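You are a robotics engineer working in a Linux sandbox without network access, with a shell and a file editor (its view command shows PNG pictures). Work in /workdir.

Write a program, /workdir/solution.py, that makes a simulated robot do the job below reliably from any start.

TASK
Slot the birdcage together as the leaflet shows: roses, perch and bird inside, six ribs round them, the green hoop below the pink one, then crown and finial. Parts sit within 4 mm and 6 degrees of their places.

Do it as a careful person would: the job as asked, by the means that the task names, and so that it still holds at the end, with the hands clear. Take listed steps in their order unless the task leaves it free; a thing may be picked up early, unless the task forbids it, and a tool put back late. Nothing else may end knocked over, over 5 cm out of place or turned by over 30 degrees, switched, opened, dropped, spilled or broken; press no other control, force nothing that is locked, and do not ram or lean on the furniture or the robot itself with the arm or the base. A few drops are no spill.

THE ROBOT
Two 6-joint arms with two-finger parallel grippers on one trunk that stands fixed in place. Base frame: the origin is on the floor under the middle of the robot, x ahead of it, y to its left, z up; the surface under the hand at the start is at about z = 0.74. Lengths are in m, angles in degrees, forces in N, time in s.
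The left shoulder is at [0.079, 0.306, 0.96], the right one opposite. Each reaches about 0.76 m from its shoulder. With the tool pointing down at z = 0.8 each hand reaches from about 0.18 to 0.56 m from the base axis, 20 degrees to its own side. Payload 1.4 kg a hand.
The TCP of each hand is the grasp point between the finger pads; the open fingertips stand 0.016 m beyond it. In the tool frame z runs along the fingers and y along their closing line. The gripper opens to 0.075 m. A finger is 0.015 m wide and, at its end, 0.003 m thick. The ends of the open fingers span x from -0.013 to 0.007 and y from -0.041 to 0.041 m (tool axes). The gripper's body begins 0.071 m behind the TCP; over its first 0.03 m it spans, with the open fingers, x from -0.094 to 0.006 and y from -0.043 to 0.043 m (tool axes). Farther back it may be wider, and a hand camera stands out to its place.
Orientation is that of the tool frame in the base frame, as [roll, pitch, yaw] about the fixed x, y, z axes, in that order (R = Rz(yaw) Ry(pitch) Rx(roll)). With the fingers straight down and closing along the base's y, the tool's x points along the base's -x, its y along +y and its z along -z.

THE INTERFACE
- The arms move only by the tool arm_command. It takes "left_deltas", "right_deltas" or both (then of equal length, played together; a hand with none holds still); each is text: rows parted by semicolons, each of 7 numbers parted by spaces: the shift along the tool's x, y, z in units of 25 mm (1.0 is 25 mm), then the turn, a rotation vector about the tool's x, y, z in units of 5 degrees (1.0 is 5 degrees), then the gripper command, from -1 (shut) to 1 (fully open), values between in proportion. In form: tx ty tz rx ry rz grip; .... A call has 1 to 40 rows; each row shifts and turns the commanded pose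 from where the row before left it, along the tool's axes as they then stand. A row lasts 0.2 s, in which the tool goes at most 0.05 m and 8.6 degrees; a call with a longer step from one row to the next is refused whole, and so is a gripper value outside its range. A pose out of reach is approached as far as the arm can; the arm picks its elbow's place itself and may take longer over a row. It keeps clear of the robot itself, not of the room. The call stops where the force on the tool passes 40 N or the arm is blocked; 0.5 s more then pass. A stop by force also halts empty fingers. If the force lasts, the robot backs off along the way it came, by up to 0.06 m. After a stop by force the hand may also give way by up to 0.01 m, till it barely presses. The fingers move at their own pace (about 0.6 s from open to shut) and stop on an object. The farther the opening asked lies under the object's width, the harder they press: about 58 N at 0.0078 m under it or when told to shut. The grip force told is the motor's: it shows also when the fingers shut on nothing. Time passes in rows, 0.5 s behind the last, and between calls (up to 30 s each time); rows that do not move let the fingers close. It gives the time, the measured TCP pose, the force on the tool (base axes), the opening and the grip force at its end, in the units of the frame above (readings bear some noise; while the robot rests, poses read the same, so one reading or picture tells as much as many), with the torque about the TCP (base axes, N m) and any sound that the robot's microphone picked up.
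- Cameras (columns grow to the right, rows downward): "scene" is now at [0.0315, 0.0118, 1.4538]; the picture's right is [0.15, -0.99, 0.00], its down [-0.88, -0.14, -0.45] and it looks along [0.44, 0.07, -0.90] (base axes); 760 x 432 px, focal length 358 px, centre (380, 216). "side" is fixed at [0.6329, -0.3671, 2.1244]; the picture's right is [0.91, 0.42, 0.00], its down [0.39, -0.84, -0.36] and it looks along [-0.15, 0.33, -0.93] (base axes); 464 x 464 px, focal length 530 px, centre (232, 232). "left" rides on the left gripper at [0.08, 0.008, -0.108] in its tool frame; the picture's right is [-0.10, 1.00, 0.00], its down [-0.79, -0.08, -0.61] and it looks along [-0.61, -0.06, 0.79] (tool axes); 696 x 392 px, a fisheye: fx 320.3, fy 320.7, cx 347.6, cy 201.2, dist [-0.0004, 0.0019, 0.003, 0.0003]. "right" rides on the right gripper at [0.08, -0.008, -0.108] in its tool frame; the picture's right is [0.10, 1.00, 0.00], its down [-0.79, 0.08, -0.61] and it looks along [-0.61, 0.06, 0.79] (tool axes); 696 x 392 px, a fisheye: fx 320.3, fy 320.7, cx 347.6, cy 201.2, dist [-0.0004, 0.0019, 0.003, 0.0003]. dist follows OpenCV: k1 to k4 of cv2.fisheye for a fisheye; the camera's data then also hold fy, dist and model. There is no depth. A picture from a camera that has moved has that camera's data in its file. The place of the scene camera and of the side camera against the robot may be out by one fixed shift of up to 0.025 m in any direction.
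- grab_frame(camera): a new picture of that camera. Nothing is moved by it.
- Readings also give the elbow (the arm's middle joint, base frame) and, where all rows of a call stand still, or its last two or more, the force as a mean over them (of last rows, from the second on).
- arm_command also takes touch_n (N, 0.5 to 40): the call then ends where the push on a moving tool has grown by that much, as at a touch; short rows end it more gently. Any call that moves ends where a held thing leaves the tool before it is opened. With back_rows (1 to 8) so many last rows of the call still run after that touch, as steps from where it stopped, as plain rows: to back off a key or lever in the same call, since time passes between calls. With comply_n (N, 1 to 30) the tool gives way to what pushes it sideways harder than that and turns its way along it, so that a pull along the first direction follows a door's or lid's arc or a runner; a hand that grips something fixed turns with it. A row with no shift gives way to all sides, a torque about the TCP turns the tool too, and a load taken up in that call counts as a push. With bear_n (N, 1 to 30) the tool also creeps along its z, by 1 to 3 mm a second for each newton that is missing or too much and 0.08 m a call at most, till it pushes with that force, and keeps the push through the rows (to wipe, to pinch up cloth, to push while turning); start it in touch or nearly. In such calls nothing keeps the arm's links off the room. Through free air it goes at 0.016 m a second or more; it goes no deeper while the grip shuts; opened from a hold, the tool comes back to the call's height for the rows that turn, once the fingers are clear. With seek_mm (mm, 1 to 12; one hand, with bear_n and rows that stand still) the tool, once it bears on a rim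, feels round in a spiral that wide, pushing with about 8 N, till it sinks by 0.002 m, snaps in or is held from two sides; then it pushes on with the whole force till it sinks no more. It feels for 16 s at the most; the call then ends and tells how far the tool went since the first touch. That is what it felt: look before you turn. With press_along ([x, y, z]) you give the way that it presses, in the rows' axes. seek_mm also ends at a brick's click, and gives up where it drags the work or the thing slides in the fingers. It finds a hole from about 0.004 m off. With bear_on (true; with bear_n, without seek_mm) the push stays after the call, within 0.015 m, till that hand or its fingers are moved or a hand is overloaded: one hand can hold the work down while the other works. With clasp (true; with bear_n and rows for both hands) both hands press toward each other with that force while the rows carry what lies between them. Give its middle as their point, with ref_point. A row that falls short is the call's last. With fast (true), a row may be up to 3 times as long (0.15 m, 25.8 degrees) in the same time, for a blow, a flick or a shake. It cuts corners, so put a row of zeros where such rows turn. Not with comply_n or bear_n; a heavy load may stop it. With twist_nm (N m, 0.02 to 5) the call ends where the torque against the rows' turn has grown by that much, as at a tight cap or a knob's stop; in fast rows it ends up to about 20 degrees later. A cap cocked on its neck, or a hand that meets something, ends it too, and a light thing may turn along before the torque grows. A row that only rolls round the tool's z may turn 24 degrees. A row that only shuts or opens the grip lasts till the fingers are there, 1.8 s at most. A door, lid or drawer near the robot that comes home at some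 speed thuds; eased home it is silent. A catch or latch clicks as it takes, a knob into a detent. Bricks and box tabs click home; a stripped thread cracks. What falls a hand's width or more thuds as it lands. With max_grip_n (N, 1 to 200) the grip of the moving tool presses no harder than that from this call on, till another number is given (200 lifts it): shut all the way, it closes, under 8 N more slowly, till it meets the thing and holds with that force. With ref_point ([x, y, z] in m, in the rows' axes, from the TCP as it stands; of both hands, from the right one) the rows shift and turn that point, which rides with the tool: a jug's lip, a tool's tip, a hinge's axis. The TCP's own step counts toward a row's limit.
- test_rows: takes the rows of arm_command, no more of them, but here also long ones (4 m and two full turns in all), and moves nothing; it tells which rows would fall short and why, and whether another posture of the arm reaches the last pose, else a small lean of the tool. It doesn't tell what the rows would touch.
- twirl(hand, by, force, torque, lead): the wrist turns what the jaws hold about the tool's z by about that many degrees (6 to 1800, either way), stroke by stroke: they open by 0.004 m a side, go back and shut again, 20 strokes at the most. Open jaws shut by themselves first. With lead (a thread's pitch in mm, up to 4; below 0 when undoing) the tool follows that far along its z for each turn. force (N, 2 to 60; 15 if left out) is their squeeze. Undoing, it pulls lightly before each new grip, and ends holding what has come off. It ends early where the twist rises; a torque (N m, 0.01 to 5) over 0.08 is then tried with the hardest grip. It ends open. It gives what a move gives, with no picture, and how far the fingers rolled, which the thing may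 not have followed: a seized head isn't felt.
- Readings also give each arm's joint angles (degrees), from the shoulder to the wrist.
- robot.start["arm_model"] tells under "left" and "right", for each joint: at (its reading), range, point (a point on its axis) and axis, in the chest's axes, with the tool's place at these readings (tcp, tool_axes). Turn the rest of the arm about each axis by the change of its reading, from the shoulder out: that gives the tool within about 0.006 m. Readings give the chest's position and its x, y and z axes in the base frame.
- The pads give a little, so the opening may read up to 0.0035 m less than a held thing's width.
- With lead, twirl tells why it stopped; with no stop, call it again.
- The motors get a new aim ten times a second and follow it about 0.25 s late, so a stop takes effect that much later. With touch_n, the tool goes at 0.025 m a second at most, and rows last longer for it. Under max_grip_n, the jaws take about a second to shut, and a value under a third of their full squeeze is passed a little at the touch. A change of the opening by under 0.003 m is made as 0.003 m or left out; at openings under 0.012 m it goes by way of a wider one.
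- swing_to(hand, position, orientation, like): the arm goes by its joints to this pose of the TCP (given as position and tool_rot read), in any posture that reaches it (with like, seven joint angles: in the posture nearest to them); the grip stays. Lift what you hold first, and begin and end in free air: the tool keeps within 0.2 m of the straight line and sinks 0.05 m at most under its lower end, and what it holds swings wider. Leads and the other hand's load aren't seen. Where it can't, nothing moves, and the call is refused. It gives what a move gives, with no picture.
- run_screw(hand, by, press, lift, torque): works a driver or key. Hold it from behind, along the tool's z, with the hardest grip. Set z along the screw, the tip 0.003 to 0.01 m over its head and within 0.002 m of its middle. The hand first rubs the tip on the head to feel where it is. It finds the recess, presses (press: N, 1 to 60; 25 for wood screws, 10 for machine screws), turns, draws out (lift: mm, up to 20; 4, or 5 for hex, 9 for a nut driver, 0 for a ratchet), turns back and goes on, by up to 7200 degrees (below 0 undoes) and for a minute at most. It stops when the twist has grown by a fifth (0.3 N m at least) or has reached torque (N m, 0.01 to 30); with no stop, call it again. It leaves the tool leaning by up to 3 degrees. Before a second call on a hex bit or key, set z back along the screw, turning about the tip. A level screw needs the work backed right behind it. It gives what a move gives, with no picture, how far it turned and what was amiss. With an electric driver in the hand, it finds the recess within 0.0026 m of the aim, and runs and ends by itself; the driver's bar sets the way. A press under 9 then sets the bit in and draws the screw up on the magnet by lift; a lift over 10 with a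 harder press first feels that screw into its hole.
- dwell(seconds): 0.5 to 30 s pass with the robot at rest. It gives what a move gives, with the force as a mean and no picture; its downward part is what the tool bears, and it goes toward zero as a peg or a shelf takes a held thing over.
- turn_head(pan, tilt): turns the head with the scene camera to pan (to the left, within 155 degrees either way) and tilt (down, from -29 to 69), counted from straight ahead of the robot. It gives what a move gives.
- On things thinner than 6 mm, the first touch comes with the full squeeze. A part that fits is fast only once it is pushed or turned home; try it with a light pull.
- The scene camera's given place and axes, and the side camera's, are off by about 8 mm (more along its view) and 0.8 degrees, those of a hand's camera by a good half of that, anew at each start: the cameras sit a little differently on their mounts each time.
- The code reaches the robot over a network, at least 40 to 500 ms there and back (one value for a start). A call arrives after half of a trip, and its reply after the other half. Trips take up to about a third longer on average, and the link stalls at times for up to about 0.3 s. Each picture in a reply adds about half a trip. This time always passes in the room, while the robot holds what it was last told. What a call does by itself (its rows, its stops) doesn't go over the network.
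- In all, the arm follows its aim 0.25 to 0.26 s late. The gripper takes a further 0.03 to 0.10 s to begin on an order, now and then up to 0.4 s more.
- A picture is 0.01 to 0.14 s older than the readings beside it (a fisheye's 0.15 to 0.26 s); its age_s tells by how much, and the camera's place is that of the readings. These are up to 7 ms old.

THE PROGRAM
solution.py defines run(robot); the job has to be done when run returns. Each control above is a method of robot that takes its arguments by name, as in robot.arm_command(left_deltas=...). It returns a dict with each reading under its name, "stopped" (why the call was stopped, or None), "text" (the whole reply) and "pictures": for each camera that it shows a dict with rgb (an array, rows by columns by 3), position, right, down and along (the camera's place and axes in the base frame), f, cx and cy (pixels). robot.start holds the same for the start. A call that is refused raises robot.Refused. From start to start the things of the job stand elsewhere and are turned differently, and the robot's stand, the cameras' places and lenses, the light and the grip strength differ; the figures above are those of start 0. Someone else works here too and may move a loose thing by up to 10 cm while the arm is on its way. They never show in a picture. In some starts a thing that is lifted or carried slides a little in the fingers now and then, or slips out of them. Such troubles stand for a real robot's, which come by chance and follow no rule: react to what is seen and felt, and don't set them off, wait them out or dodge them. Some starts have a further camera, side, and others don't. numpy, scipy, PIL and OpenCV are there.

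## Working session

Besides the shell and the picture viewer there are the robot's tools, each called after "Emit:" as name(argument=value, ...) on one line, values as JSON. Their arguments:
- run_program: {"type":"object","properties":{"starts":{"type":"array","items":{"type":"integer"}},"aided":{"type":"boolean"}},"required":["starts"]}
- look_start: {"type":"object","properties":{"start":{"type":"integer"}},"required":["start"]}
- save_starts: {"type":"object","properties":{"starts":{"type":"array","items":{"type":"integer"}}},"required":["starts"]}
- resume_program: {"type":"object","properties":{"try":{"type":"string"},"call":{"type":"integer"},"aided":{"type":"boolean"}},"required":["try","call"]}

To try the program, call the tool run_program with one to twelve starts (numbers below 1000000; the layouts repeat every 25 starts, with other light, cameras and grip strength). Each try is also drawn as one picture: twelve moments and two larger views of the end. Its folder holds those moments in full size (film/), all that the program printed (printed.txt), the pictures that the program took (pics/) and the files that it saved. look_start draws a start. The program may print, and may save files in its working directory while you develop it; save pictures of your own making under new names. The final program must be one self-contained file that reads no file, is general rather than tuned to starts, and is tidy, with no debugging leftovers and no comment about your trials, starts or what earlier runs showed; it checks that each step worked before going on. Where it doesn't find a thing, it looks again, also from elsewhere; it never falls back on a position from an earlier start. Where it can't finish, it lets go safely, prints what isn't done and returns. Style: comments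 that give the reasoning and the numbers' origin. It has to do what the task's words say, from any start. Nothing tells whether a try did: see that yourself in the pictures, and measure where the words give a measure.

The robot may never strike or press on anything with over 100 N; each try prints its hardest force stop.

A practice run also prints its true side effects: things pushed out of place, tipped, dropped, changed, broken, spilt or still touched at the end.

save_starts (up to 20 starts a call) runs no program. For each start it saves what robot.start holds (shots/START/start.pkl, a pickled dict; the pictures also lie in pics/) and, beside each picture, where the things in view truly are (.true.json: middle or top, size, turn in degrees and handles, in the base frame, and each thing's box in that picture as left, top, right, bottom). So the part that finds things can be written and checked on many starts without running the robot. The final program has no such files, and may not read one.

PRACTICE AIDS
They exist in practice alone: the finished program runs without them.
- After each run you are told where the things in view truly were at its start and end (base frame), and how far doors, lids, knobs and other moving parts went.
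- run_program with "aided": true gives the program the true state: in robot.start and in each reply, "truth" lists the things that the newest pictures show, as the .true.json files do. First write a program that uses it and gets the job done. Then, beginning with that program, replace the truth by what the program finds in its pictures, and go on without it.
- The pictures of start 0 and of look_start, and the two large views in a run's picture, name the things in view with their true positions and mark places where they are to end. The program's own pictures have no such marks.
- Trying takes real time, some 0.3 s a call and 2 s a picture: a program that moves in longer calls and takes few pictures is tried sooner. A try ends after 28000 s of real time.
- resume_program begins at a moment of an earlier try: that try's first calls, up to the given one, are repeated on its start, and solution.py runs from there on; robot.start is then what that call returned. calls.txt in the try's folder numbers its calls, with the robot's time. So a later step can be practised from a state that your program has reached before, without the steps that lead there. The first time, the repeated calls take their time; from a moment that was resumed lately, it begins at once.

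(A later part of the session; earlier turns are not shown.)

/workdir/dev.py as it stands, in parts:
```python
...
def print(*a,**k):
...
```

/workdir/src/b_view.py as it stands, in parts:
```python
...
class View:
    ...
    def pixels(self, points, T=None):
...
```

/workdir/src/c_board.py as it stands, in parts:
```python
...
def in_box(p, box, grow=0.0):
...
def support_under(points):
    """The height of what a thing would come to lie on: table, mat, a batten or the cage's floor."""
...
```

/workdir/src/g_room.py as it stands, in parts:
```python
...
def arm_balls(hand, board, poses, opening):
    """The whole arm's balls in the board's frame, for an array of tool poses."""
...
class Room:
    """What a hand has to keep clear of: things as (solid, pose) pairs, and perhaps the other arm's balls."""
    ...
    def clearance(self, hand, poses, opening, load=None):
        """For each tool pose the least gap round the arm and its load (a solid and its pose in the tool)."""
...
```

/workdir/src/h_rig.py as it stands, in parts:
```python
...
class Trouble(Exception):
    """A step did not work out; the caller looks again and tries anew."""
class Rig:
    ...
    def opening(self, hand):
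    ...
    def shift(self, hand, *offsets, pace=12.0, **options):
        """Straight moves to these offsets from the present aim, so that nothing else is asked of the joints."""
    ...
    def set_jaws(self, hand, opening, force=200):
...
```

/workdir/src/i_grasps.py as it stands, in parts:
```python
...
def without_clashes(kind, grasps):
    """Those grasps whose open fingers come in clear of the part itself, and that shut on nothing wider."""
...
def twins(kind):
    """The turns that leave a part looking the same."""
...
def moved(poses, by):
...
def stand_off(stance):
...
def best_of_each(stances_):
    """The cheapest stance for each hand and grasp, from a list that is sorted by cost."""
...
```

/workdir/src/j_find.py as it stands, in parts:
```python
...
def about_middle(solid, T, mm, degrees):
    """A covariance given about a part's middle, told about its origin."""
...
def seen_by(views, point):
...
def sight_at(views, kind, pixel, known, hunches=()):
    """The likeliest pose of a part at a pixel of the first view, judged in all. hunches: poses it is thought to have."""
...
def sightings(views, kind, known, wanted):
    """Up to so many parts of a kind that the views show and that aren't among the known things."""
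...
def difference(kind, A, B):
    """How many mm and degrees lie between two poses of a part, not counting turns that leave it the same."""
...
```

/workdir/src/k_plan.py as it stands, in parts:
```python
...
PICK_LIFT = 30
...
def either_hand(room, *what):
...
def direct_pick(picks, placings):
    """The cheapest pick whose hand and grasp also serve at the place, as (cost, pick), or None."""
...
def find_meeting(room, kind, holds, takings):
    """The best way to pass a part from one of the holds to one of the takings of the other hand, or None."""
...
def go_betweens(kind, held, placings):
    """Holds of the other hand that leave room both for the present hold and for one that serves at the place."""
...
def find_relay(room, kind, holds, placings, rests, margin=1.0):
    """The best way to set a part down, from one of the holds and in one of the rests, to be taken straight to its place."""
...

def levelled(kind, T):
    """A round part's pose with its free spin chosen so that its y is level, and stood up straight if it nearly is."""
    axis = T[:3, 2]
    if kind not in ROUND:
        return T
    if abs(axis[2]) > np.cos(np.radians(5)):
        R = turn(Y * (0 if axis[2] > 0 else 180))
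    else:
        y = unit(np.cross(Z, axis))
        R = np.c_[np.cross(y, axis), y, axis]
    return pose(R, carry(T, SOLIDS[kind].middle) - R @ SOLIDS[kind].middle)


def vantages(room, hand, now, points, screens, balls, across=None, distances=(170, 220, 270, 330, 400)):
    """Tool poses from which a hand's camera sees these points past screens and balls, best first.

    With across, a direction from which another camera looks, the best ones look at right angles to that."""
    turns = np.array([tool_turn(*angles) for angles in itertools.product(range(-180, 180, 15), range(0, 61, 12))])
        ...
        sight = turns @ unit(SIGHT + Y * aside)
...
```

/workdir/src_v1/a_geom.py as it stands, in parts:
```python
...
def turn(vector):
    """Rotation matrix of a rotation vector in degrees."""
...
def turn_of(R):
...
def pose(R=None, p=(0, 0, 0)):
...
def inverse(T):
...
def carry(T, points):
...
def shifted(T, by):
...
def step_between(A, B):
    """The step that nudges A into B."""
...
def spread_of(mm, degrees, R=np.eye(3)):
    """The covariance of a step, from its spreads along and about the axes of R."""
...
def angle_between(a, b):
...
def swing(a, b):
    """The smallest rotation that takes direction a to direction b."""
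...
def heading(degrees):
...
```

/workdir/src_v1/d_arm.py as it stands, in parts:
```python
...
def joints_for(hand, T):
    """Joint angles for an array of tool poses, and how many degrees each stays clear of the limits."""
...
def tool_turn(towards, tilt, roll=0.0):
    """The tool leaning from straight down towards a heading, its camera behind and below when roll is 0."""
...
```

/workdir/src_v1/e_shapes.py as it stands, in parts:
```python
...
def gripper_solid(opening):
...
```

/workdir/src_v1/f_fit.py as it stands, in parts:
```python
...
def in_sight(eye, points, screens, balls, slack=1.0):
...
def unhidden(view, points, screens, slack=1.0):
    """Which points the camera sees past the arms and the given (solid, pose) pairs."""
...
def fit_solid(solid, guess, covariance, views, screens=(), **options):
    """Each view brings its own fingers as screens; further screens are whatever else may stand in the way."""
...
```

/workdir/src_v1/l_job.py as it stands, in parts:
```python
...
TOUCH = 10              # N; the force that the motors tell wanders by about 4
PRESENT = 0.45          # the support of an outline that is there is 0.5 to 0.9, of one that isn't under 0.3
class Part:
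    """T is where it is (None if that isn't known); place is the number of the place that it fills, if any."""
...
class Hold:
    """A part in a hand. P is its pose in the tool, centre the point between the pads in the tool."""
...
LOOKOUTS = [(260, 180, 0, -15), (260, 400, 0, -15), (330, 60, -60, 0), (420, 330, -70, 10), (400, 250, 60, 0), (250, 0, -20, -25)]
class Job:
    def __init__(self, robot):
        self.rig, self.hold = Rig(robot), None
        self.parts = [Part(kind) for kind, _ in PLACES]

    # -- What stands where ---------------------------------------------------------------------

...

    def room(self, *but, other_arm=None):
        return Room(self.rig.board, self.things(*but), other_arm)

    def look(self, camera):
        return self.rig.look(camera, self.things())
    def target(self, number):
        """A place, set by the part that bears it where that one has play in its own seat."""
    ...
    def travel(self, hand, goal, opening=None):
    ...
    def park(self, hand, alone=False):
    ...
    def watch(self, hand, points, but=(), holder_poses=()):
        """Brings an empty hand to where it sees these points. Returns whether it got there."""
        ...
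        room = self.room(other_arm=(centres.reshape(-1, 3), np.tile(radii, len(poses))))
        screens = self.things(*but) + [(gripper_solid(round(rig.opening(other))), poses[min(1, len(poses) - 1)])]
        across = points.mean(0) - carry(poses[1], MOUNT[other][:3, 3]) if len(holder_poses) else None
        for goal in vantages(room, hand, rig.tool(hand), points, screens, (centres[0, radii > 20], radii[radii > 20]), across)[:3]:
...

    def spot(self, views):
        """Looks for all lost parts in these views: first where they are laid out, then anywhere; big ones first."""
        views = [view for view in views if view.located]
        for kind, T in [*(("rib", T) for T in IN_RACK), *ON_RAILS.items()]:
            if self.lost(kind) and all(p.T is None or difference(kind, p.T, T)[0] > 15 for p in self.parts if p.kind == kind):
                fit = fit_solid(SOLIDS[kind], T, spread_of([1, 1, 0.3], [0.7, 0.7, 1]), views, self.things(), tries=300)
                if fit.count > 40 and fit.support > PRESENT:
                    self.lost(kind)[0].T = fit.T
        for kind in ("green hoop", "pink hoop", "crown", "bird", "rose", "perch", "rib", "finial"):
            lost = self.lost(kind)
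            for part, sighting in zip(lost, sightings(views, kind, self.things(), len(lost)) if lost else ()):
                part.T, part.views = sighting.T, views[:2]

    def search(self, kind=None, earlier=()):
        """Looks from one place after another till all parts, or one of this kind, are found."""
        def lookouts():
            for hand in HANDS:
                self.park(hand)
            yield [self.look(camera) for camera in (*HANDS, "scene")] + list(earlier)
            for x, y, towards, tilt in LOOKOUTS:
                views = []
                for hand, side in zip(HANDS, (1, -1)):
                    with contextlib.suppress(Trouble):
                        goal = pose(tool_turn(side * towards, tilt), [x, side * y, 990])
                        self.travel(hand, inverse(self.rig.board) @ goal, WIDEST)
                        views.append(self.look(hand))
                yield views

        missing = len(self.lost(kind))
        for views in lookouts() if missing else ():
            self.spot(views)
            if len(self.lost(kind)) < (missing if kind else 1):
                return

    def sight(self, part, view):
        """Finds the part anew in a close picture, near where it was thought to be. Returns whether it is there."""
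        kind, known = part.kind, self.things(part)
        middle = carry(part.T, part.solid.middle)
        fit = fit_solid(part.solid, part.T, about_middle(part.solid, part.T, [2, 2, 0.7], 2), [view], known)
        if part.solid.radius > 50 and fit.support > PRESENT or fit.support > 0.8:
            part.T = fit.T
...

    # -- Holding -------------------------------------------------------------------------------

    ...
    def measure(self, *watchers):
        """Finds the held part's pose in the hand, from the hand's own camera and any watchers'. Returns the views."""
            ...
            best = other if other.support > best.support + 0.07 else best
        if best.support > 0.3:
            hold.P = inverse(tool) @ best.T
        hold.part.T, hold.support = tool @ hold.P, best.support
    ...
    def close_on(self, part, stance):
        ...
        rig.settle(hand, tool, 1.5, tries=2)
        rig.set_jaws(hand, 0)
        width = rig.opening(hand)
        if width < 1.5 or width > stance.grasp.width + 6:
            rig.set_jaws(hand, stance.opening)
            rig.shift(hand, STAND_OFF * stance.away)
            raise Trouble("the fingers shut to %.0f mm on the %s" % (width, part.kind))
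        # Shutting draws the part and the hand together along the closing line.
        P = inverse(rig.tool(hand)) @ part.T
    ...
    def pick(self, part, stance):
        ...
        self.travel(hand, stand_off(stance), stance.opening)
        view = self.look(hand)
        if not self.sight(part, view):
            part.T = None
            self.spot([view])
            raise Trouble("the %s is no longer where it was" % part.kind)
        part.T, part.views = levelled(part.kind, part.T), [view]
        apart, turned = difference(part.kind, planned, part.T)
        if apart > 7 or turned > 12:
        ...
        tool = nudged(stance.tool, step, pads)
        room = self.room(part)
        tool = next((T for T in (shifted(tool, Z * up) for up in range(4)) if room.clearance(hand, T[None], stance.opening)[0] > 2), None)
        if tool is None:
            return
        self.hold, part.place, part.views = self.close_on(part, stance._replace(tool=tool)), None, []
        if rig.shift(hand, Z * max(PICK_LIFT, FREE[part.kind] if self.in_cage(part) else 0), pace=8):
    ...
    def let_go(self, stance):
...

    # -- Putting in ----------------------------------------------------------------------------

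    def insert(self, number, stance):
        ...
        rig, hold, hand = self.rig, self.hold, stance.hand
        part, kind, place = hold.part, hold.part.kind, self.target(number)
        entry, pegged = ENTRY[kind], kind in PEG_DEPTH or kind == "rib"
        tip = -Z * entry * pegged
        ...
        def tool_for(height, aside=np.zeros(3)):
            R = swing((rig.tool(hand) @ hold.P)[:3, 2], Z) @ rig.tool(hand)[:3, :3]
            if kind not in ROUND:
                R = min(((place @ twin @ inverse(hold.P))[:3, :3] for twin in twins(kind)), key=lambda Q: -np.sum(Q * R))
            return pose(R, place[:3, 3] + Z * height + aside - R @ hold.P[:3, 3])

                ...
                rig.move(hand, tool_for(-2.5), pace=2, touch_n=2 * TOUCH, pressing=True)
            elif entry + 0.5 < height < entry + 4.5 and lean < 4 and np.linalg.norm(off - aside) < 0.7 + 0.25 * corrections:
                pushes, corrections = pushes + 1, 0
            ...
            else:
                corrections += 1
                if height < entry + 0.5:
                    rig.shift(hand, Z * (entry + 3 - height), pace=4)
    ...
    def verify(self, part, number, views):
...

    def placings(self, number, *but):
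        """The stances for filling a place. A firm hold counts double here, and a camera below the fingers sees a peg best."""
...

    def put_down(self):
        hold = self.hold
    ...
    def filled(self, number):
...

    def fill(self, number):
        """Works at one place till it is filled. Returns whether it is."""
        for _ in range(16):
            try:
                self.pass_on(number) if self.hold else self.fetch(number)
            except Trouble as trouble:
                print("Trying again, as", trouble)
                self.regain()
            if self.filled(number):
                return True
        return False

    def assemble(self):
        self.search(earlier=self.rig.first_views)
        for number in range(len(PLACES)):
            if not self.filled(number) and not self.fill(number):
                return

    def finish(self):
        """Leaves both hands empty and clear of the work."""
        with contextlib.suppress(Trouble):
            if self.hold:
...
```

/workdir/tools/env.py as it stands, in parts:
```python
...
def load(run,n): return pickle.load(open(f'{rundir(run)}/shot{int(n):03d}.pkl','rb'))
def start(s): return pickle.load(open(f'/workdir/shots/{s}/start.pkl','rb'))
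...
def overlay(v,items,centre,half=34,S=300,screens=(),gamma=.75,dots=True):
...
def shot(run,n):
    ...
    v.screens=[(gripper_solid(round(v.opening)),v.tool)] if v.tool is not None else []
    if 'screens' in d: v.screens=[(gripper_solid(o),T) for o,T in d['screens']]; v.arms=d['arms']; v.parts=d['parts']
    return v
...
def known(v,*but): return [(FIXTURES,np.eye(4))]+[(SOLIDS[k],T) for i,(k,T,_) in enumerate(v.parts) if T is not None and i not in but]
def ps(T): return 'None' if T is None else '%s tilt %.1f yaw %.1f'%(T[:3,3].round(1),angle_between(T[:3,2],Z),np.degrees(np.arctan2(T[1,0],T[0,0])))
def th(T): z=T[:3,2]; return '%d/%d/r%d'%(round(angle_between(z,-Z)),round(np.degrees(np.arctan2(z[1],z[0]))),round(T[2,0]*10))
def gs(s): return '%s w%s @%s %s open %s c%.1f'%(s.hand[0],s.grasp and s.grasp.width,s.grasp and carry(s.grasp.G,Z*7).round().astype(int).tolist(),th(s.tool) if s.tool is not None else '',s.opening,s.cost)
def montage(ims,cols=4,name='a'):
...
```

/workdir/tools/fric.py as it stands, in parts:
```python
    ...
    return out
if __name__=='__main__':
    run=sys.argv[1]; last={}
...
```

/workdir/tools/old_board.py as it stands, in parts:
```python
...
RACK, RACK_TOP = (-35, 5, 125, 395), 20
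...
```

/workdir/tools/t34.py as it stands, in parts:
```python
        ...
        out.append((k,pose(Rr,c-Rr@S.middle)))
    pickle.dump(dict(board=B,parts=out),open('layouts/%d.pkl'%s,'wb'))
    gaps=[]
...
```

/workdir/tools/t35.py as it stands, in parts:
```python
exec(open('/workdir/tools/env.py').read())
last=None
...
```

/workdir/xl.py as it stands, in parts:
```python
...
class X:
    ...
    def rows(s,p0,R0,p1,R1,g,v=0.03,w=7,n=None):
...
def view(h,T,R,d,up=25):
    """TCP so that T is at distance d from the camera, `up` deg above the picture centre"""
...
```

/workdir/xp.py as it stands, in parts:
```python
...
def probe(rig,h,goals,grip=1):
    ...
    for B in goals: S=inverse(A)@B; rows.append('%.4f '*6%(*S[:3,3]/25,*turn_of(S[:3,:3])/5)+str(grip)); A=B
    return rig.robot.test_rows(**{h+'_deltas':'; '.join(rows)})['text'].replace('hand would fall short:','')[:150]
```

```bash
cd /workdir; python3 - <<'E'
def sub(f,a,b):
    s=open('src/'+f).read(); assert s.count(a)==1,(f,a,s.count(a)); open('src/'+f,'w').write(s.replace(a,b))
def between(f,a,b,new):
    s=open('src/'+f).read(); i=s.index(a); j=s.index(b,i); open('src/'+f,'w').write(s[:i]+new+s[j:])
between('k_plan.py','def levelled','def vantages','''def levelled(kind, T):
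    """A round part's pose with its free spin chosen so that its y is level, and put into the rest that it is close to."""
    solid, axis = SOLIDS[kind], T[:3, 2]
    if kind not in ROUND:
        return T
    ground, tilt = support_under(carry(T, solid.skin(5.0))), angle_between(axis, Z)
    rest, level = min((rest[1] for rest in RESTS[kind]), key=lambda rest: abs(rest - tilt)), np.ptp(ground) == 0
    tilt = rest if abs(rest - tilt) < 5 and (level or rest % 180 == 0) else tilt
    R = turn(Z * np.degrees(np.arctan2(axis[1], axis[0])) * (tilt % 180 != 0)) @ turn(Y * tilt)
    T = pose(R, carry(T, solid.middle) - R @ solid.middle)
    gap = carry(T, solid.all_corners)[:, 2].min() - ground[0]
    return shifted(T, -Z * gap) if level and abs(gap) < 2.5 else T


''')
J='l_job.py'
sub(J,'''        self.parts = [Part(kind) for kind, _ in PLACES]
''','''        self.parts = [Part(kind) for kind, _ in PLACES]
        self.failed = []        # tool poses from which a pick didn't work
''')
between(J,'    def room(self','    def look(self','''    def wobbly(self):
        """The parts that stand on the tips of their pegs. A touch topples them, and then they may roll off the table."""
        return [p for p in self.parts if p.kind in PEG_DEPTH and p.T is not None and p.T[2, 2] > 0.99 and p.T[2, 3] < 10]

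    def room(self, *but, other_arm=None):
        halos = [(p.solid, shifted(p.T, 3 * heading(a))) for p in self.wobbly() if p not in but for a in range(0, 360, 90)]
        return Room(self.rig.board, self.things(*but) + halos, other_arm)

''')
sub(J,'''        screens = self.things(*but) + [(gripper_solid(round(rig.opening(other))), poses[min(1, len(poses) - 1)])]
''','''        screens = self.things(*but) + [(gripper_solid(round(rig.opening(other))), poses[min(1, len(poses) - 1)]),
                                       (BEAM, inverse(rig.board))]
''')
between(J,'    def spot(self','    # -- Holding','''    def spot(self, views):
        """Looks for all lost parts in these views: first where they are laid out or belong, then anywhere."""
        views = [view for view in views if view.located]
        open_places = [(kind, self.target(number)) for number, (kind, _) in enumerate(PLACES) if not self.filled(number)]
        for kind, T in [*(("rib", T) for T in IN_RACK), *ON_RAILS.items(), *open_places[:1]]:
            if self.lost(kind) and all(p.T is None or difference(kind, p.T, T)[0] > 15 for p in self.parts if p.kind == kind):
                fit = fit_solid(SOLIDS[kind], T, spread_of([1, 1, 0.3], [0.7, 0.7, 1]), views, self.things(), tries=300)
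                if fit.count > 40 and fit.support > PRESENT:
                    self.lost(kind)[0].T = fit.T
        # Big parts come first, so that they aren't taken for small ones of their colour.
        for kind in ("green hoop", "pink hoop", "crown", "bird", "rose", "perch", "rib", "finial"):
            lost = self.lost(kind)
            for part, sighting in zip(lost, sightings(views, kind, self.things(), len(lost)) if lost else ()):
                part.T = levelled(kind, sighting.T)
                part.views = sorted(views, key=lambda view: np.linalg.norm((view.T - part.T)[:3, 3]))

    def search(self, kind=None, earlier=()):
        """Looks from one place after another till all parts, or one of this kind, are found. Returns whether they are."""
        def lookouts():
            for hand in HANDS:
                self.park(hand)
            yield [self.look(camera) for camera in (*HANDS, "scene")] + list(earlier)
            for x, y, towards, tilt in LOOKOUTS:
                views = []
                for hand, side in zip(HANDS, (1, -1)):
                    with contextlib.suppress(Trouble):
                        goal = pose(tool_turn(side * towards, tilt), [x, side * y, 990])
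                        self.travel(hand, inverse(self.rig.board) @ goal, WIDEST)
                        views.append(self.look(hand))
                yield views

        missing = len(self.lost(kind))
        for views in lookouts():
            self.spot(views)
            if len(self.lost(kind)) < (missing if kind else 1):
                return True
        return False

    def sight(self, part, views):
        """Finds the part anew in close pictures, near where it was thought to be. Returns whether it is there."""
        kind, solid, known = part.kind, part.solid, self.things(part)
        middle, large = carry(part.T, solid.middle), solid.radius > 50
        earlier = [] if large else seen_by(part.views, middle)[:1]        # a second view tells the depth
        found = fit_solid(solid, part.T, about_middle(solid, part.T, [2, 2, 0.7], 2), views + earlier, known)
        if found.support < (PRESENT if large else 0.8):
            showing = seen_by(views, middle)
            tries = [sight_at(showing + more, kind, showing[0].pixels(middle), known, [part.T])
                     for more in ([earlier, []] if earlier else [[]]) if showing]
            found = next((s for s in tries if s.score > max(CONVINCING - 0.05, tries[-1].score - 0.06)), None)
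        if found is None:
            part.T = None
            self.spot(views)
            return False
        part.T, part.views = levelled(kind, found.T), views
        return True

''')
sub(J,'''        if best.support > 0.3:
''','''        if best.support > 0.3 and best.count > 30:
''')
sub(J,'''        rig.set_jaws(hand, 0)
        width = rig.opening(hand)
        if width < 1.5 or width > stance.grasp.width + 6:
            rig.set_jaws(hand, stance.opening)
            rig.shift(hand, STAND_OFF * stance.away)
            raise Trouble("the fingers shut to %.0f mm on the %s" % (width, part.kind))
''','''        # Jaws that shut fast or hard on a small round thing can shoot it across the room; under 8 N they shut slowly.
        for force in (7, 25 if part.kind == "bird" else 200)[part.solid.radius > 50:]:
            rig.set_jaws(hand, 0, force)
            width = rig.opening(hand)
            if not max(1.5, stance.grasp.width / 2) < width < stance.grasp.width + 6:
                rig.set_jaws(hand, stance.opening)
                rig.shift(hand, STAND_OFF * stance.away)
                raise Trouble("the fingers shut to %.0f mm on the %s" % (width, part.kind))
''')
between(J,'        view = self.look(hand)\n        if not self.sight(part, view):\n            part.T = None\n            self.spot([view])\n            raise','        apart, turned = difference(part.kind, planned','''        views, skin = [self.look(hand)], carry(planned, part.solid.skin(5.0))
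        if unhidden(views[0], skin, views[0].screens).mean() < (0.15 if part.solid.radius > 50 else 0.6):
            views[:0] = [self.look(OTHER[hand])] if self.watch(OTHER[hand], skin, [part], [rig.tool(hand), stance.tool]) else []
        if not self.sight(part, views):
            raise Trouble("the %s is no longer where it was" % part.kind)
''')
between(J,'        room = self.room(part)\n        tool = next(','        self.hold, part.place, part.views','''        tools = moved([tool] * 4, np.outer(range(4), Z))
        gaps = self.room(part).clearance(hand, tools, stance.opening)
        if gaps.max() < 0.5:
            raise Trouble("the fingers have no room at the %s" % part.kind)
        tool = tools[np.argmax(gaps > min(2.0, gaps.max() - 0.3))]
''')
between(J,'        view = self.look(hand)\n        if not self.sight(part, view):\n            part.T = None\n            self.spot([view])\n        part.views','    # -- Putting in','''        self.sight(part, [self.look(hand)])

''')
sub(J,'''        part, kind, place = hold.part, hold.part.kind, self.target(number)
''','''        part, kind, place = hold.part, hold.part.kind, stance.tool @ inverse(stance.grasp.G)
''')
sub(J,'''            R = swing((rig.tool(hand) @ hold.P)[:3, 2], Z) @ rig.tool(hand)[:3, :3]
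            if kind not in ROUND:
                R = min(((place @ twin @ inverse(hold.P))[:3, :3] for twin in twins(kind)), key=lambda Q: -np.sum(Q * R))
''','''            R = (place @ inverse(hold.P))[:3, :3]
            if kind in ROUND:
                R = swing((rig.tool(hand) @ hold.P)[:3, 2], Z) @ rig.tool(hand)[:3, :3]
''')
between(J,'            elif entry + 0.5 < height < entry + 4.5','            else:\n                corrections += 1','''            elif entry + 0.5 < height < entry + 5.5 and lean < 4 and np.linalg.norm(off - aside) < 1.0 + 0.3 * corrections:
                # The arm strays by a millimetre as it sets off, and a peg sticks on a rim from that far off. So the
                # hand stirs a little when the peg should be half in: one that has stuck is then drawn over its hole.
                pushes, corrections, half_in = pushes + 1, 0, -Z * (height - entry + min(entry / 2, 5))
                rig.shift(hand, half_in, *(half_in + 2 * heading(np.arange(0, 361, 45))), half_in,
                          -Z * (height + 2 if pegged else min(height + 2, 14)), pace=2, touch_n=TOUCH, pressing=True)
''')
s=open('src/'+J).read(); i=s.index('    def placings('); j=s.index('    def put_down(')
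s=s[:i]+'''    def picks(self, part):
        """The stances for picking a part up. Those that failed before, and those blinded by the beam, come later."""
        room, middle, beam = self.room(part), carry(part.T, part.solid.middle), [(BEAM, inverse(self.rig.board))]

        def cost(stance):
            blind = not in_sight(carry(stand_off(stance), MOUNT[stance.hand][:3, 3]), middle[None], beam, ((), ()))[0]
            return stance.cost + 2 * blind + 2 * sum(np.abs(step_between(stance.tool, T)).max() < 20 for T in self.failed)

        found = (either_hand(room, part.kind, part.T, PICK_LIFT, GRASPS[part.kind], 0.7)
                 or either_hand(room, part.kind, part.T, PICK_LIFT, GRASPS[part.kind], 0.2))
        return sorted((s._replace(cost=cost(s)) for s in found), key=lambda s: s.cost)

    def placings(self, number, room, grasps, margins=(1.0, 0.4), any_way=False):
        """The stances for filling a place. A firm hold counts double here, and a camera below the fingers sees a peg best.

        With any_way the bird may go in facing elsewhere: once it stands, it can be taken better and turned."""
        kind, place = PLACES[number][0], self.target(number)
        turns = twins("rose" if any_way and kind == "bird" else kind)

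        def cost(stance):
            turned = difference(kind, place, stance.tool @ inverse(stance.grasp.G))[1] if any_way else 0
            return stance.cost + stance.grasp.cost / 2 + max(stance.tool[2, 0] + 0.6, 0) + (turned > 5) * (3 + turned / 45)

        found = next(filter(None, (either_hand(room, kind, place, FREE[kind], grasps, margin, turns) for margin in margins)), [])
        return sorted((s._replace(cost=cost(s)) for s in found), key=lambda s: s.cost)

    def in_the_way(self, part):
        """A wobbly part that this one would touch as it is lifted, or None."""
        swept = cKDTree(np.vstack([carry(part.T, part.solid.skin()) + Z * up for up in range(0, PICK_LIFT, 5)]))
        return next((other for other in self.wobbly() if part not in self.wobbly()
                     and swept.query(carry(other.T, other.solid.skin()))[0].min() < 5), None)

    def plan_pick(self, number):
        """Which loose part to take for a place, and from which stance."""
        kind = PLACES[number][0]
        loose = sorted(self.loose(kind), key=lambda p: np.hypot(*p.T[:2, 3]))
        for other in filter(None, map(self.in_the_way, loose)):
            for stance in self.picks(other)[:1]:
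                return other, stance
        placings = self.placings(number, self.room(*filter(self.in_cage, loose)), GRASPS[kind])
        # A rib that isn't in the rack may be in the way, so it comes first. The rack's near end is kept for the ribs
        # that the right hand can take straight to their slots; those that change hands come from its far end.
        choice = [p for p in loose if not in_box(p.T[:3, 3], RACK)] or loose[::max(len(loose) - 1, 1)]
        choice = [(part, picks) for part in choice for picks in [self.picks(part)] if picks]
        if not choice:
            raise Trouble("neither hand can get at the %s" % kind)
        plans = [(*direct, part) for part, picks in choice for direct in [direct_pick(picks, placings)] if direct]
        if min((plan[0] for plan in plans), default=99) > 9:
            (part, picks), room = choice[-1], self.room(choice[-1][0])
            if kind == "bird":
                grasps = [s.grasp for s in best_of_each(picks).values()][:60]
                ways = [direct_pick(picks, self.placings(number, room, grasps, any_way=True))]
            else:
                ways = [find_relay(room, kind, picks, placings, [part.T[:3, :3]])] if kind in ROUND else []
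            ways += [find_meeting(room, kind, picks, placings)] if kind not in ("rose", "finial") else []
            plans += [(way[0] + 2, way[1], part) for way in ways if way] + [(99, picks[0], part)]
        _, stance, part = min(plans, key=lambda plan: plan[0])
        return part, stance

    def fetch(self, number):
        for part in self.loose(PLACES[number][0]):
            apart, turned = difference(part.kind, self.target(number), part.T)
            if apart < 3 and turned < 4:
                # It has dropped into its place by itself.
                skin = carry(part.T, part.solid.skin(5.0))
                return self.verify(part, number, [self.look(hand) for hand in HANDS if self.watch(hand, skin, [part])])
        part, stance = self.plan_pick(number)
        try:
            self.pick(part, stance)
        except Trouble:
            self.failed.append(stance.tool)
            raise

    def pass_on(self, number):
        """Takes the held part one step on: into its place if this hold serves there, else towards a hold that does."""
        hold, kind = self.hold, self.hold.part.kind
        room, held = self.room(hold.part), hold.stance()
        if kind == PLACES[number][0]:
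            for stance in self.placings(number, room, [held.grasp], [0.4], any_way=True):
                if stance.hand == hold.hand:
                    return self.insert(number, stance)
        else:
            number = [kind for kind, _ in PLACES].index(kind)       # it was only in the way, and is set aside
        placings = self.placings(number, room, GRASPS[kind])
        relay = find_relay(room, kind, [held], placings, [hold.rest], 0.4) if kind in ROUND else None
        if relay:
            return self.set_down(relay.stance)
        meeting = (find_meeting(room, kind, [held], placings)
                   or find_meeting(room, kind, [held], go_betweens(kind, held, placings)))
        if meeting:
            return self.hand_over(meeting)
        self.put_down()

'''+s[j:]
open('src/'+J,'w').write(s)
between(J,'    def fill(self','    def assemble','''    def fill(self, number):
        """Works at one place till it is filled. Returns whether it is."""
        kind, vain_searches = PLACES[number][0], 0
        for _ in range(20):
            try:
                if self.hold:
                    self.pass_on(number)
                elif self.lost(kind) and vain_searches < 2:
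                    vain_searches += not self.search(kind)
                elif self.loose(kind):
                    self.fetch(number)
                else:
                    break
            except Trouble as trouble:
                print("Trying again, as", trouble)
                self.regain()
            if self.filled(number):
                return True
        return False

''')
s=open('dev.py').read()
s=s.replace("np.degrees(np.arctan2(T[1,0],T[0,0])))\n_look","np.degrees(np.arctan2(T[1,0],T[0,0]))) + (' axis %.0f'%np.degrees(np.arctan2(T[1,2],T[0,2])) if T[2,2]<.95 else '')\n_look")
open('dev.py','w').write(s)
s=open('tools/env.py').read()
s=s.replace("v.screens=[(gripper_solid(o),T) for o,T in d['screens']];","v.screens=[(gripper_solid(o),T) for o,T in d['screens']]+[(BEAM,inverse(d['board']))];")
open('tools/env.py','w').write(s)
E
cat > tools/t27.py <<'E'
# dry run of the planner on layouts/S.pkl.  usage: t27.py [kinds=bird,perch] starts...
t0=__import__('time').time()
exec(open('/workdir/tools/env.py').read())
class FakeRig: pass
class Dry(Job):
    def __init__(s,n):
        d=pickle.load(open('layouts/%d.pkl'%n,'rb')); s.rig=FakeRig(); s.rig.board=d['board']; s.hold=None; s.failed=[]; s.parts=[Part(k) for k,_ in PLACES]
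        for k,T in d['parts']+[('rib',T) for T in IN_RACK]+list(ON_RAILS.items()): s.lost(k)[0].T=levelled(k,T)
    def things(s,*but): return [(FIXTURES,np.eye(4))]+[(p.solid,p.T) for p in s.parts if p.T is not None and p not in but]
    def pick(s,part,st): print(' PICK',part.kind[0],gs(st),end=' '); s.hold=Hold(st.hand,part,inverse(st.grasp.G),st.grasp,st.grasp.width)
    def hand_over(s,m): print('-> meet %.1f'%m.cost,th(m.giver_tool),gs(m.taker),end=' '); r=s.hold.rest; s.hold=Hold(m.taker.hand,s.hold.part,inverse(m.taker.grasp.G),m.taker.grasp,m.taker.grasp.width); s.hold.rest=r
    def set_down(s,st): s.hold.part.T=levelled(s.hold.part.kind,st.tool@s.hold.P); print('-> down',s.hold.part.T[:3,3].round(),th(st.tool),end=' '); s.hold=None
    def insert(s,n,st):
        p=s.hold.part; p.T=st.tool@s.hold.P; t=difference(p.kind,s.target(n),p.T)[1]; print('-> in',th(st.tool),'o%d c%.1f'%(st.opening,st.cost),'(%.0f off)'%t if t>5 else '',end=''); p.place=n if t<5 else None; s.hold=None
    def search(s,kind=None,earlier=()): raise Trouble('search')
    def regain(s): raise SystemExit
def gs(s): return '%s w%d @%s %s o%d c%.1f'%(s.hand[0],s.grasp.width,str(carry(s.grasp.G,Z*7).round().astype(int).tolist()).replace(' ',''),th(s.tool),s.opening,s.cost)
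if __name__=='__main__':
  kinds=[a[6:].split(',') for a in sys.argv[1:] if a.startswith('kinds=')]
  for s in [int(a) for a in sys.argv[1:] if a.isdigit()]:
    J=Dry(s)
    for n,(kind,_) in enumerate(PLACES):
        t0=time.time(); ok=False
        if not kinds or kind.split()[0] in kinds[0]:
            print(s,kind[:6],end=':')
            try: ok=J.fill(n)
            except SystemExit: pass
            print(' %.0fs'%(time.time()-t0),'' if ok else 'FAILED',flush=True)
        if not ok:
            p=J.hold.part if J.hold else sorted(J.loose(kind),key=lambda p:-p.T[1,3])[0]; J.hold=None; p.T=PLACES[n][1]; p.place=n
E
export OMP_NUM_THREADS=1 OPENBLAS_NUM_THREADS=1; (timeout 560 python3 tools/t27.py kinds=bird $(seq 0 12) > /tmp/a.txt 2>&1 &  timeout 560 python3 tools/t27.py kinds=bird $(seq 13 24) > /tmp/b.txt 2>&1; wait); cat /tmp/a.txt /tmp/b.txt | cut -c1-300
```

```text
0 bird: PICK b l w23 @[7,4,16] 15/-41/r-3 o41 c2.7 -> meet 12.4 75/-60/r0 r w3 @[-24,-5,18] 91/82/r-9 o21 c4.9 -> in 78/-8/r-4 o21 c2.0  11s 
1 bird: PICK b r w3 @[-20,6,16] 16/-160/r-1 o21 c3.8 -> meet 7.3 55/100/r-7 l w14 @[10,-1,29] 63/-86/r-4 o32 c2.6 -> in 45/-50/r-7 o32 c1.0  11s 
2 bird: PICK b r w3 @[-20,6,16] 16/-116/r-1 o21 c3.3 -> meet 6.7 55/100/r-7 l w14 @[11,0,30] 48/-72/r0 o32 c2.7 -> in 30/-70/r-5 o32 c1.1  13s 
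3 bird: PICK b l w3 @[-22,6,16] 26/-54/r2 o21 c3.9 -> in 90/-10/r-4 o21 c8.0 (150 off) PICK b r w14 @[10,-1,28] 60/100/r-9 o32 c3.1 -> in 60/-50/r-9 o32 c1.4  12s 
4 bird: PICK b l w14 @[10,-1,29] 45/-50/r-7 o32 c1.8 -> in 45/-50/r-7 o32 c1.0  5s 
5 bird: PICK b r w3 @[-22,6,16] 26/146/r2 o21 c4.3 -> in 90/80/r-4 o21 c11.0 (120 off) PICK b r w22 @[0,0,13] 60/-10/r-9 o40 c1.4 -> in 60/110/r-9 o40 c1.6  12s 
6 bird: PICK b r w3 @[-23,6,17] 14/155/r2 o21 c3.8 -> in 84/79/r-4 o21 c7.8 (135 off) PICK b r w22 @[0,0,14] 45/-25/r-7 o40 c1.5 -> in 45/110/r-7 o40 c1.6  12s 
7 bird: PICK b r w3 @[-22,6,16] 15/-114/r1 o21 c3.1 -> in 90/80/r-4 o21 c13.2 (120 off) PICK b r w22 @[1,0,14] 15/-10/r-3 o40 c1.4 -> in 15/110/r-3 o40 c1.9  12s 
8 bird: PICK b r w23 @[8,2,14] 22/106/r2 o41 c3.7 -> meet 9.0 75/40/r0 l w3 @[-24,-5,18] 67/-91/r8 o21 c4.6 -> in 78/-8/r-4 o21 c1.7  11s 
9 bird: PICK b l w3 @[-22,6,16] 26/124/r2 o21 c5.1 -> in 90/5/r-4 o21 c9.0 (165 off) PICK b r w22 @[-3,0,14] 15/95/r-3 o40 c1.5 -> in 15/-70/r-3 o40 c2.5  13s 
10 bird: PICK b l w3 @[-25,5,18] 39/-54/r-6 o21 c3.7 -> in 78/-57/r4 o21 c9.0 (75 off) PICK b r w22 @[-3,0,14] 15/5/r-3 o40 c1.4 -> in 15/-70/r-3 o40 c3.0  13s 
11 bird: PICK b l w23 @[6,4,17] 39/-116/r-6 o33 c6.1 -> meet 10.9 75/-60/r0 r w3 @[-26,-4,18] 62/69/r-8 o21 c5.3 -> in 73/-22/r-3 o21 c2.4  9s 
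12 bird: PICK b r w3 @[-22,6,16] 15/133/r1 o21 c3.1 -> in 90/80/r-4 o21 c13.2 (120 off) PICK b r w22 @[1,0,14] 15/-10/r-3 o40 c1.4 -> in 15/110/r-3 o40 c1.9  11s 
13 bird: PICK b l w3 @[-20,6,16] 16/-80/r-1 o21 c3.2 -> in 96/-24/r-4 o21 c9.8 (150 off) PICK b r w22 @[-3,0,14] 15/80/r-3 o40 c1.5 -> in 15/-70/r-3 o40 c2.3  16s 
14 bird:Trying again, as neither hand can get at the bird
 4s FAILED
15 bird: PICK b r w23 @[8,-5,20] 18/-68/r1 o41 c3.9 -> in 73/18/r-5 o41 c2.5  4s 
16 bird: PICK b r w23 @[9,-5,17] 16/-174/r3 o41 c3.0 -> meet 9.5 55/80/r0 l w3 @[-27,-3,19] 36/-39/r-4 o21 c5.5 -> in 69/-38/r2 o21 c2.6  11s 
17 bird:Trying again, as neither hand can get at the bird
 4s FAILED
18 bird: PICK b r w3 @[-25,5,18] 39/48/r-6 o21 c4.1 -> in 78/-12/r4 o21 c8.1 (120 off) PICK b r w23 @[6,0,18] 50/90/r-6 o41 c2.5 -> in 50/-30/r-6 o41 c2.1  14s 
19 bird: PICK b r w3 @[-25,5,18] 39/102/r-6 o21 c4.0 -> in 78/-12/r4 o21 c8.0 (120 off) PICK b r w23 @[7,0,17] 78/87/r-8 o41 c2.9 -> in 78/-33/r-8 o41 c3.0  11s 
20 bird: PICK b l w22 @[-4,0,18] 30/-70/r-5 o40 c1.8 -> in 30/-70/r-5 o40 c1.4  5s 
21 bird: PICK b r w23 @[9,5,20] 15/144/r3 o41 c4.2 -> in 66/68/r-4 o41 c8.2 (120 off) PICK b r w22 @[0,0,13] 60/-10/r-9 o40 c1.4 -> in 60/110/r-9 o40 c1.6  12s 
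22 bird: PICK b r w23 @[9,5,19] 14/56/r1 o29 c7.8 -> meet 10.5 75/80/r-8 l w3 @[-27,-3,19] 52/-70/r7 o21 c5.3 -> in 69/-38/r2 o21 c2.4  9s 
23 bird: PICK b r w23 @[9,5,20] 15/111/r3 o41 c3.9 -> in 66/83/r-4 o41 c8.0 (105 off) PICK b r w22 @[0,0,14] 45/5/r-7 o40 c1.4 -> in 45/110/r-7 o40 c1.5  12s 
24 bird: PICK b r w3 @[-22,6,16] 13/-24/r1 o21 c3.5 -> in 90/65/r-4 o21 c8.4 (135 off) PICK b r w14 @[17,-1,29] 45/-45/r-7 o32 c2.2 -> in 45/90/r-7 o32 c1.1  10s 
```

```bash
cd /workdir; export OMP_NUM_THREADS=1 OPENBLAS_NUM_THREADS=1; cat > tools/t36.py <<'E'
__name__='x'; exec(open('/workdir/tools/t27.py').read())
for s in map(int,sys.argv[1:]):
    J=Dry(s)
    for n in range(4):
        p=J.loose(PLACES[n][0])[0]; p.T=PLACES[n][1]; p.place=n
    b=J.loose('bird')[0]; print(s,ps(b.T),carry(b.T,b.solid.middle),'lowest',(carry(b.T,b.solid.skin())[:,2]-support_under(carry(b.T,b.solid.skin()))).min()); room=J.room(b)
    G=GRASPS['bird']; tools=b.T@np.array([g.G for g in G]); rows=[]
    for h in HANDS:
        reach=joints_for(h,room.board@tools)[1]
        for k in np.nonzero((reach>0)&(tools[:,2,2]<-.3))[0]:
            c,r=arm_balls(h,room.board,tools[k][None],G[k].width+6); g=room.gaps(c.reshape(-1,1,3),r[:1]*0+0)-r if 0 else np.array([room.gaps(c[:,i:i+1],r[i:i+1])[0] for i in range(0,len(r))]) if room.gaps(c,r)[0]>-6 else None
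            if g is not None: i=g.argmin(); rows.append((round(g[i],1),h[0],G[k].width,th(tools[k]),round(reach[k]),c[0,i].round(),r[i].round(1)))
    for r in sorted(rows,key=lambda r:-r[0])[:8]: print('  ',*r)
E
python3 tools/t36.py 14 17 22
```

```text
14 [-194.8  -53.3    9.5] tilt 88.0 yaw -10.0 [-197.  -66.   10.] lowest -2.8047782026908177
   -0.7 r 23 15/74/r1 23 [-265.  -54.  136.] 22.0
   -0.9 r 23 14/145/r-2 7 [-178.  -62.    7.] 1.3
   -1.0 r 23 18/-154/r-1 17 [-179.  -58.   13.] 2.3
   -1.1 r 23 2/-100/r0 31 [-254.  -18.  131.] 22.0
   -1.2 r 23 32/-147/r-1 20 [-178.  -58.    8.] 2.3
   -1.2 r 23 14/145/r-2 7 [-176.  -62.   13.] 2.3
   -1.2 r 23 14/145/r2 39 [-171.  -68.   11.] 1.9
   -1.6 r 23 27/174/r-3 7 [-175.  -62.   11.] 2.6
17 [-68.5 173.8  14.3] tilt 105.0 yaw 91.0 [-56. 174.  11.] lowest -0.659434611988738
   -0.3 l 23 32/-21/r0 38 [-35. 180.  16.] 1.3
   -0.9 l 23 34/-49/r-2 24 [-59. 191.  -2.] 1.3
   -1.2 l 23 36/5/r-3 30 [-63. 183.  -2.] 1.3
   -1.2 r 23 36/5/r-3 0 [-63. 183.  -2.] 1.3
   -1.3 l 23 32/34/r-5 28 [-35. 181.  18.] 1.6
   -1.3 r 23 32/34/r-5 30 [-35. 181.  18.] 1.6
   -2.5 l 23 32/34/r-5 28 [-63. 186.  -4.] 1.3
   -2.5 r 23 32/34/r-5 30 [-63. 186.  -4.] 1.3
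22 [-202.  -155.4    6.9] tilt 76.0 yaw 146.0 [-195. -145.   10.] lowest -0.6226882678395391
   2.9 r 23 14/56/r1 16 [-182. -133.   11.] 1.3
   2.1 r 23 15/126/r-3 13 [-181. -134.   13.] 1.9
   1.7 r 23 14/56/r1 15 [-180. -138.   14.] 1.9
   1.7 r 23 25/87/r4 26 [-180. -140.   15.] 1.9
   1.6 r 23 18/-157/r0 25 [-181. -132.   13.] 2.3
   1.3 r 23 3/-152/r0 25 [-181. -136.   11.] 1.6
   1.0 r 23 15/126/r-3 13 [-181. -134.   13.] 2.3
   0.6 r 23 37/-120/r3 35 [-191. -127.   -1.] 1.3
```

```bash
cd /workdir; export OMP_NUM_THREADS=1 OPENBLAS_NUM_THREADS=1; cat > tools/t37.py <<'E'
# crops of a kind in the start pictures
exec(open('/workdir/tools/env.py').read())
class R:
    def __init__(s,st): s.start=st
kind=sys.argv[1]; ims=[]
for s in map(int,sys.argv[2:]):
    rig=Rig(R(start(s))); d=pickle.load(open('layouts/%d.pkl'%s,'rb')); T=[T for k,T in d['parts'] if k==kind][0]; m=carry(T,SOLIDS[kind].middle)
    vs=sorted(seen_by(rig.first_views,m),key=lambda v:np.linalg.norm(v.T[:3,3]-m))
    for v in (vs+vs+rig.first_views)[:2]: ims.append(overlay(v,[(SOLIDS[kind],T)],m,50,300))
montage(ims,4)
E
python3 tools/t37.py bird 14 17 22 11
```

```text
(no output)
```

View /workdir/v/a.png

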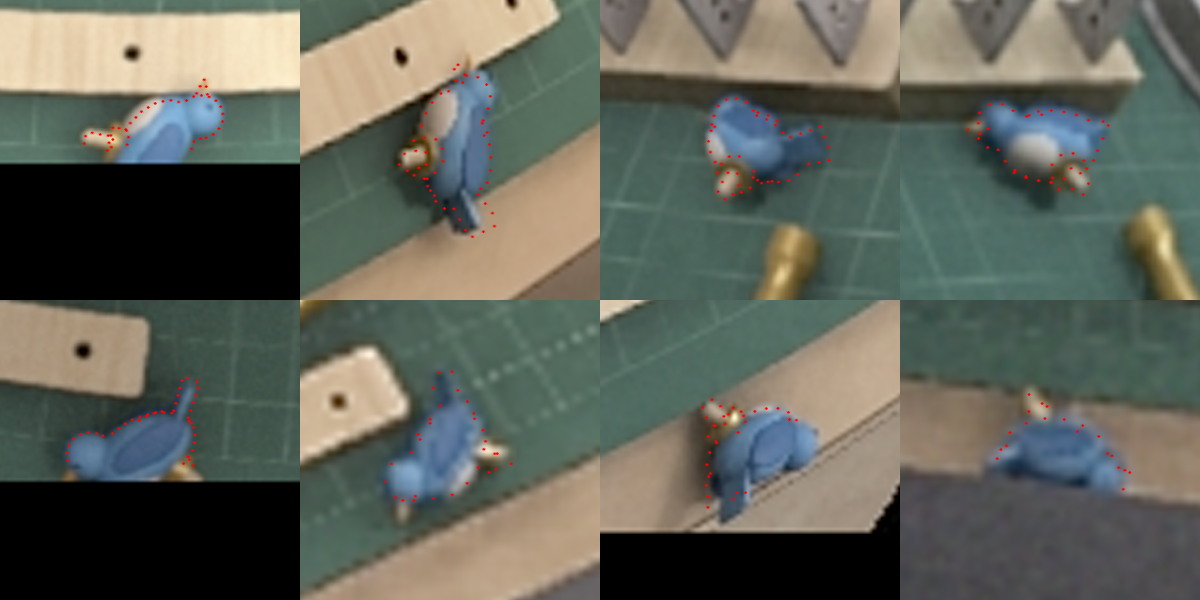

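```bash
cd /workdir; cp exp.py exp_full.py; cat > exp.py <<'E'
def probe(rig,h,goals,grip=1):
    rows=[]; A=rig.aim[h]
    for B in goals: S=inverse(A)@B; rows.append('%.4f '*6%(*S[:3,3]/25,*turn_of(S[:3,:3])/5)+str(grip)); A=B
    return rig.robot.test_rows(**{h+'_deltas':'; '.join(rows)})['text'].replace('hand would fall short:','')[:110]
def run(robot):
    J=Job(robot); rig=J.rig; J.search(earlier=rig.first_views)
    if 'start13' in os.getcwd():
      for name,R in (('cam to robot',tool_turn(0,0)),('side',tool_turn(90,0)),('back to robot',tool_turn(130,0)),('tilt15 side',turn(Y*15)@tool_turn(90,0)),('tilt30 back',turn(Y*30)@tool_turn(150,0))):
        g=[pose(R,[340,-100,900]),pose(R,[340,-100,752]),pose(R,[150,-100,752])]
        room=Room(rig.board,[]); xs=np.arange(340,150,-1.); gap=room.clearance('right',inverse(rig.board)@np.array([pose(R,[x,-100,765]) for x in xs]),40)
        g2=room.clearance('right',inverse(rig.board)@np.array([pose(R,[x,-100,760]) for x in xs]),40)
        log('BEAM',name,'mine x>=',xs[g2>0].min(),'reach',joints_for('right',np.array(g))[1],probe(rig,'right',g,0.1))
    b=J.loose('bird')[0]
    fam=dict(tail=[g for g in GRASPS['bird'] if g.width==3],
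      collar=without_clashes('bird',fan(Z*-2,X,12,1.0,depths=(7,9))),
      ends=without_clashes('bird',fan([0,0,22],[.99,0,.15],53,1.0,depths=(7,9))),
      pegback=without_clashes('bird',fan([-1,0,8.5],Z,34,1.0,depths=(7,9))),
      chest=[g for g in GRASPS['bird'] if g.width==23])
    for name,G in fam.items():
        log('TEST',name,len(G))
        for _ in range(2):
            try:
                if b.T is None: J.search('bird')
                picks=either_hand(J.room(b),'bird',b.T,30,G,.6)
                if not picks: log('no pick'); break
                J.pick(b,picks[0])
                if not J.hold: continue
                h=J.hold.hand; rig.robot.dwell(seconds=4); J.measure()
                rig.shift(h,-Z*(carry(b.T,b.solid.all_corners)[:,2].min()),pace=4,touch_n=10,pressing=True); J.let_go(picks[0]); J.sight(b,[J.look(h)])
            except Trouble as t: print(t); J.regain()
            break
E
```

```text
(no output)
```

```bash
cd /workdir; (timeout 1500 top -b -d 30 -n 20 -w 150 | grep -v "^$" | awk '/^%Cpu/ || ($9+0>5 && NR>7)' > /tmp/top.txt &) ; echo ok
```

```text
ok
```

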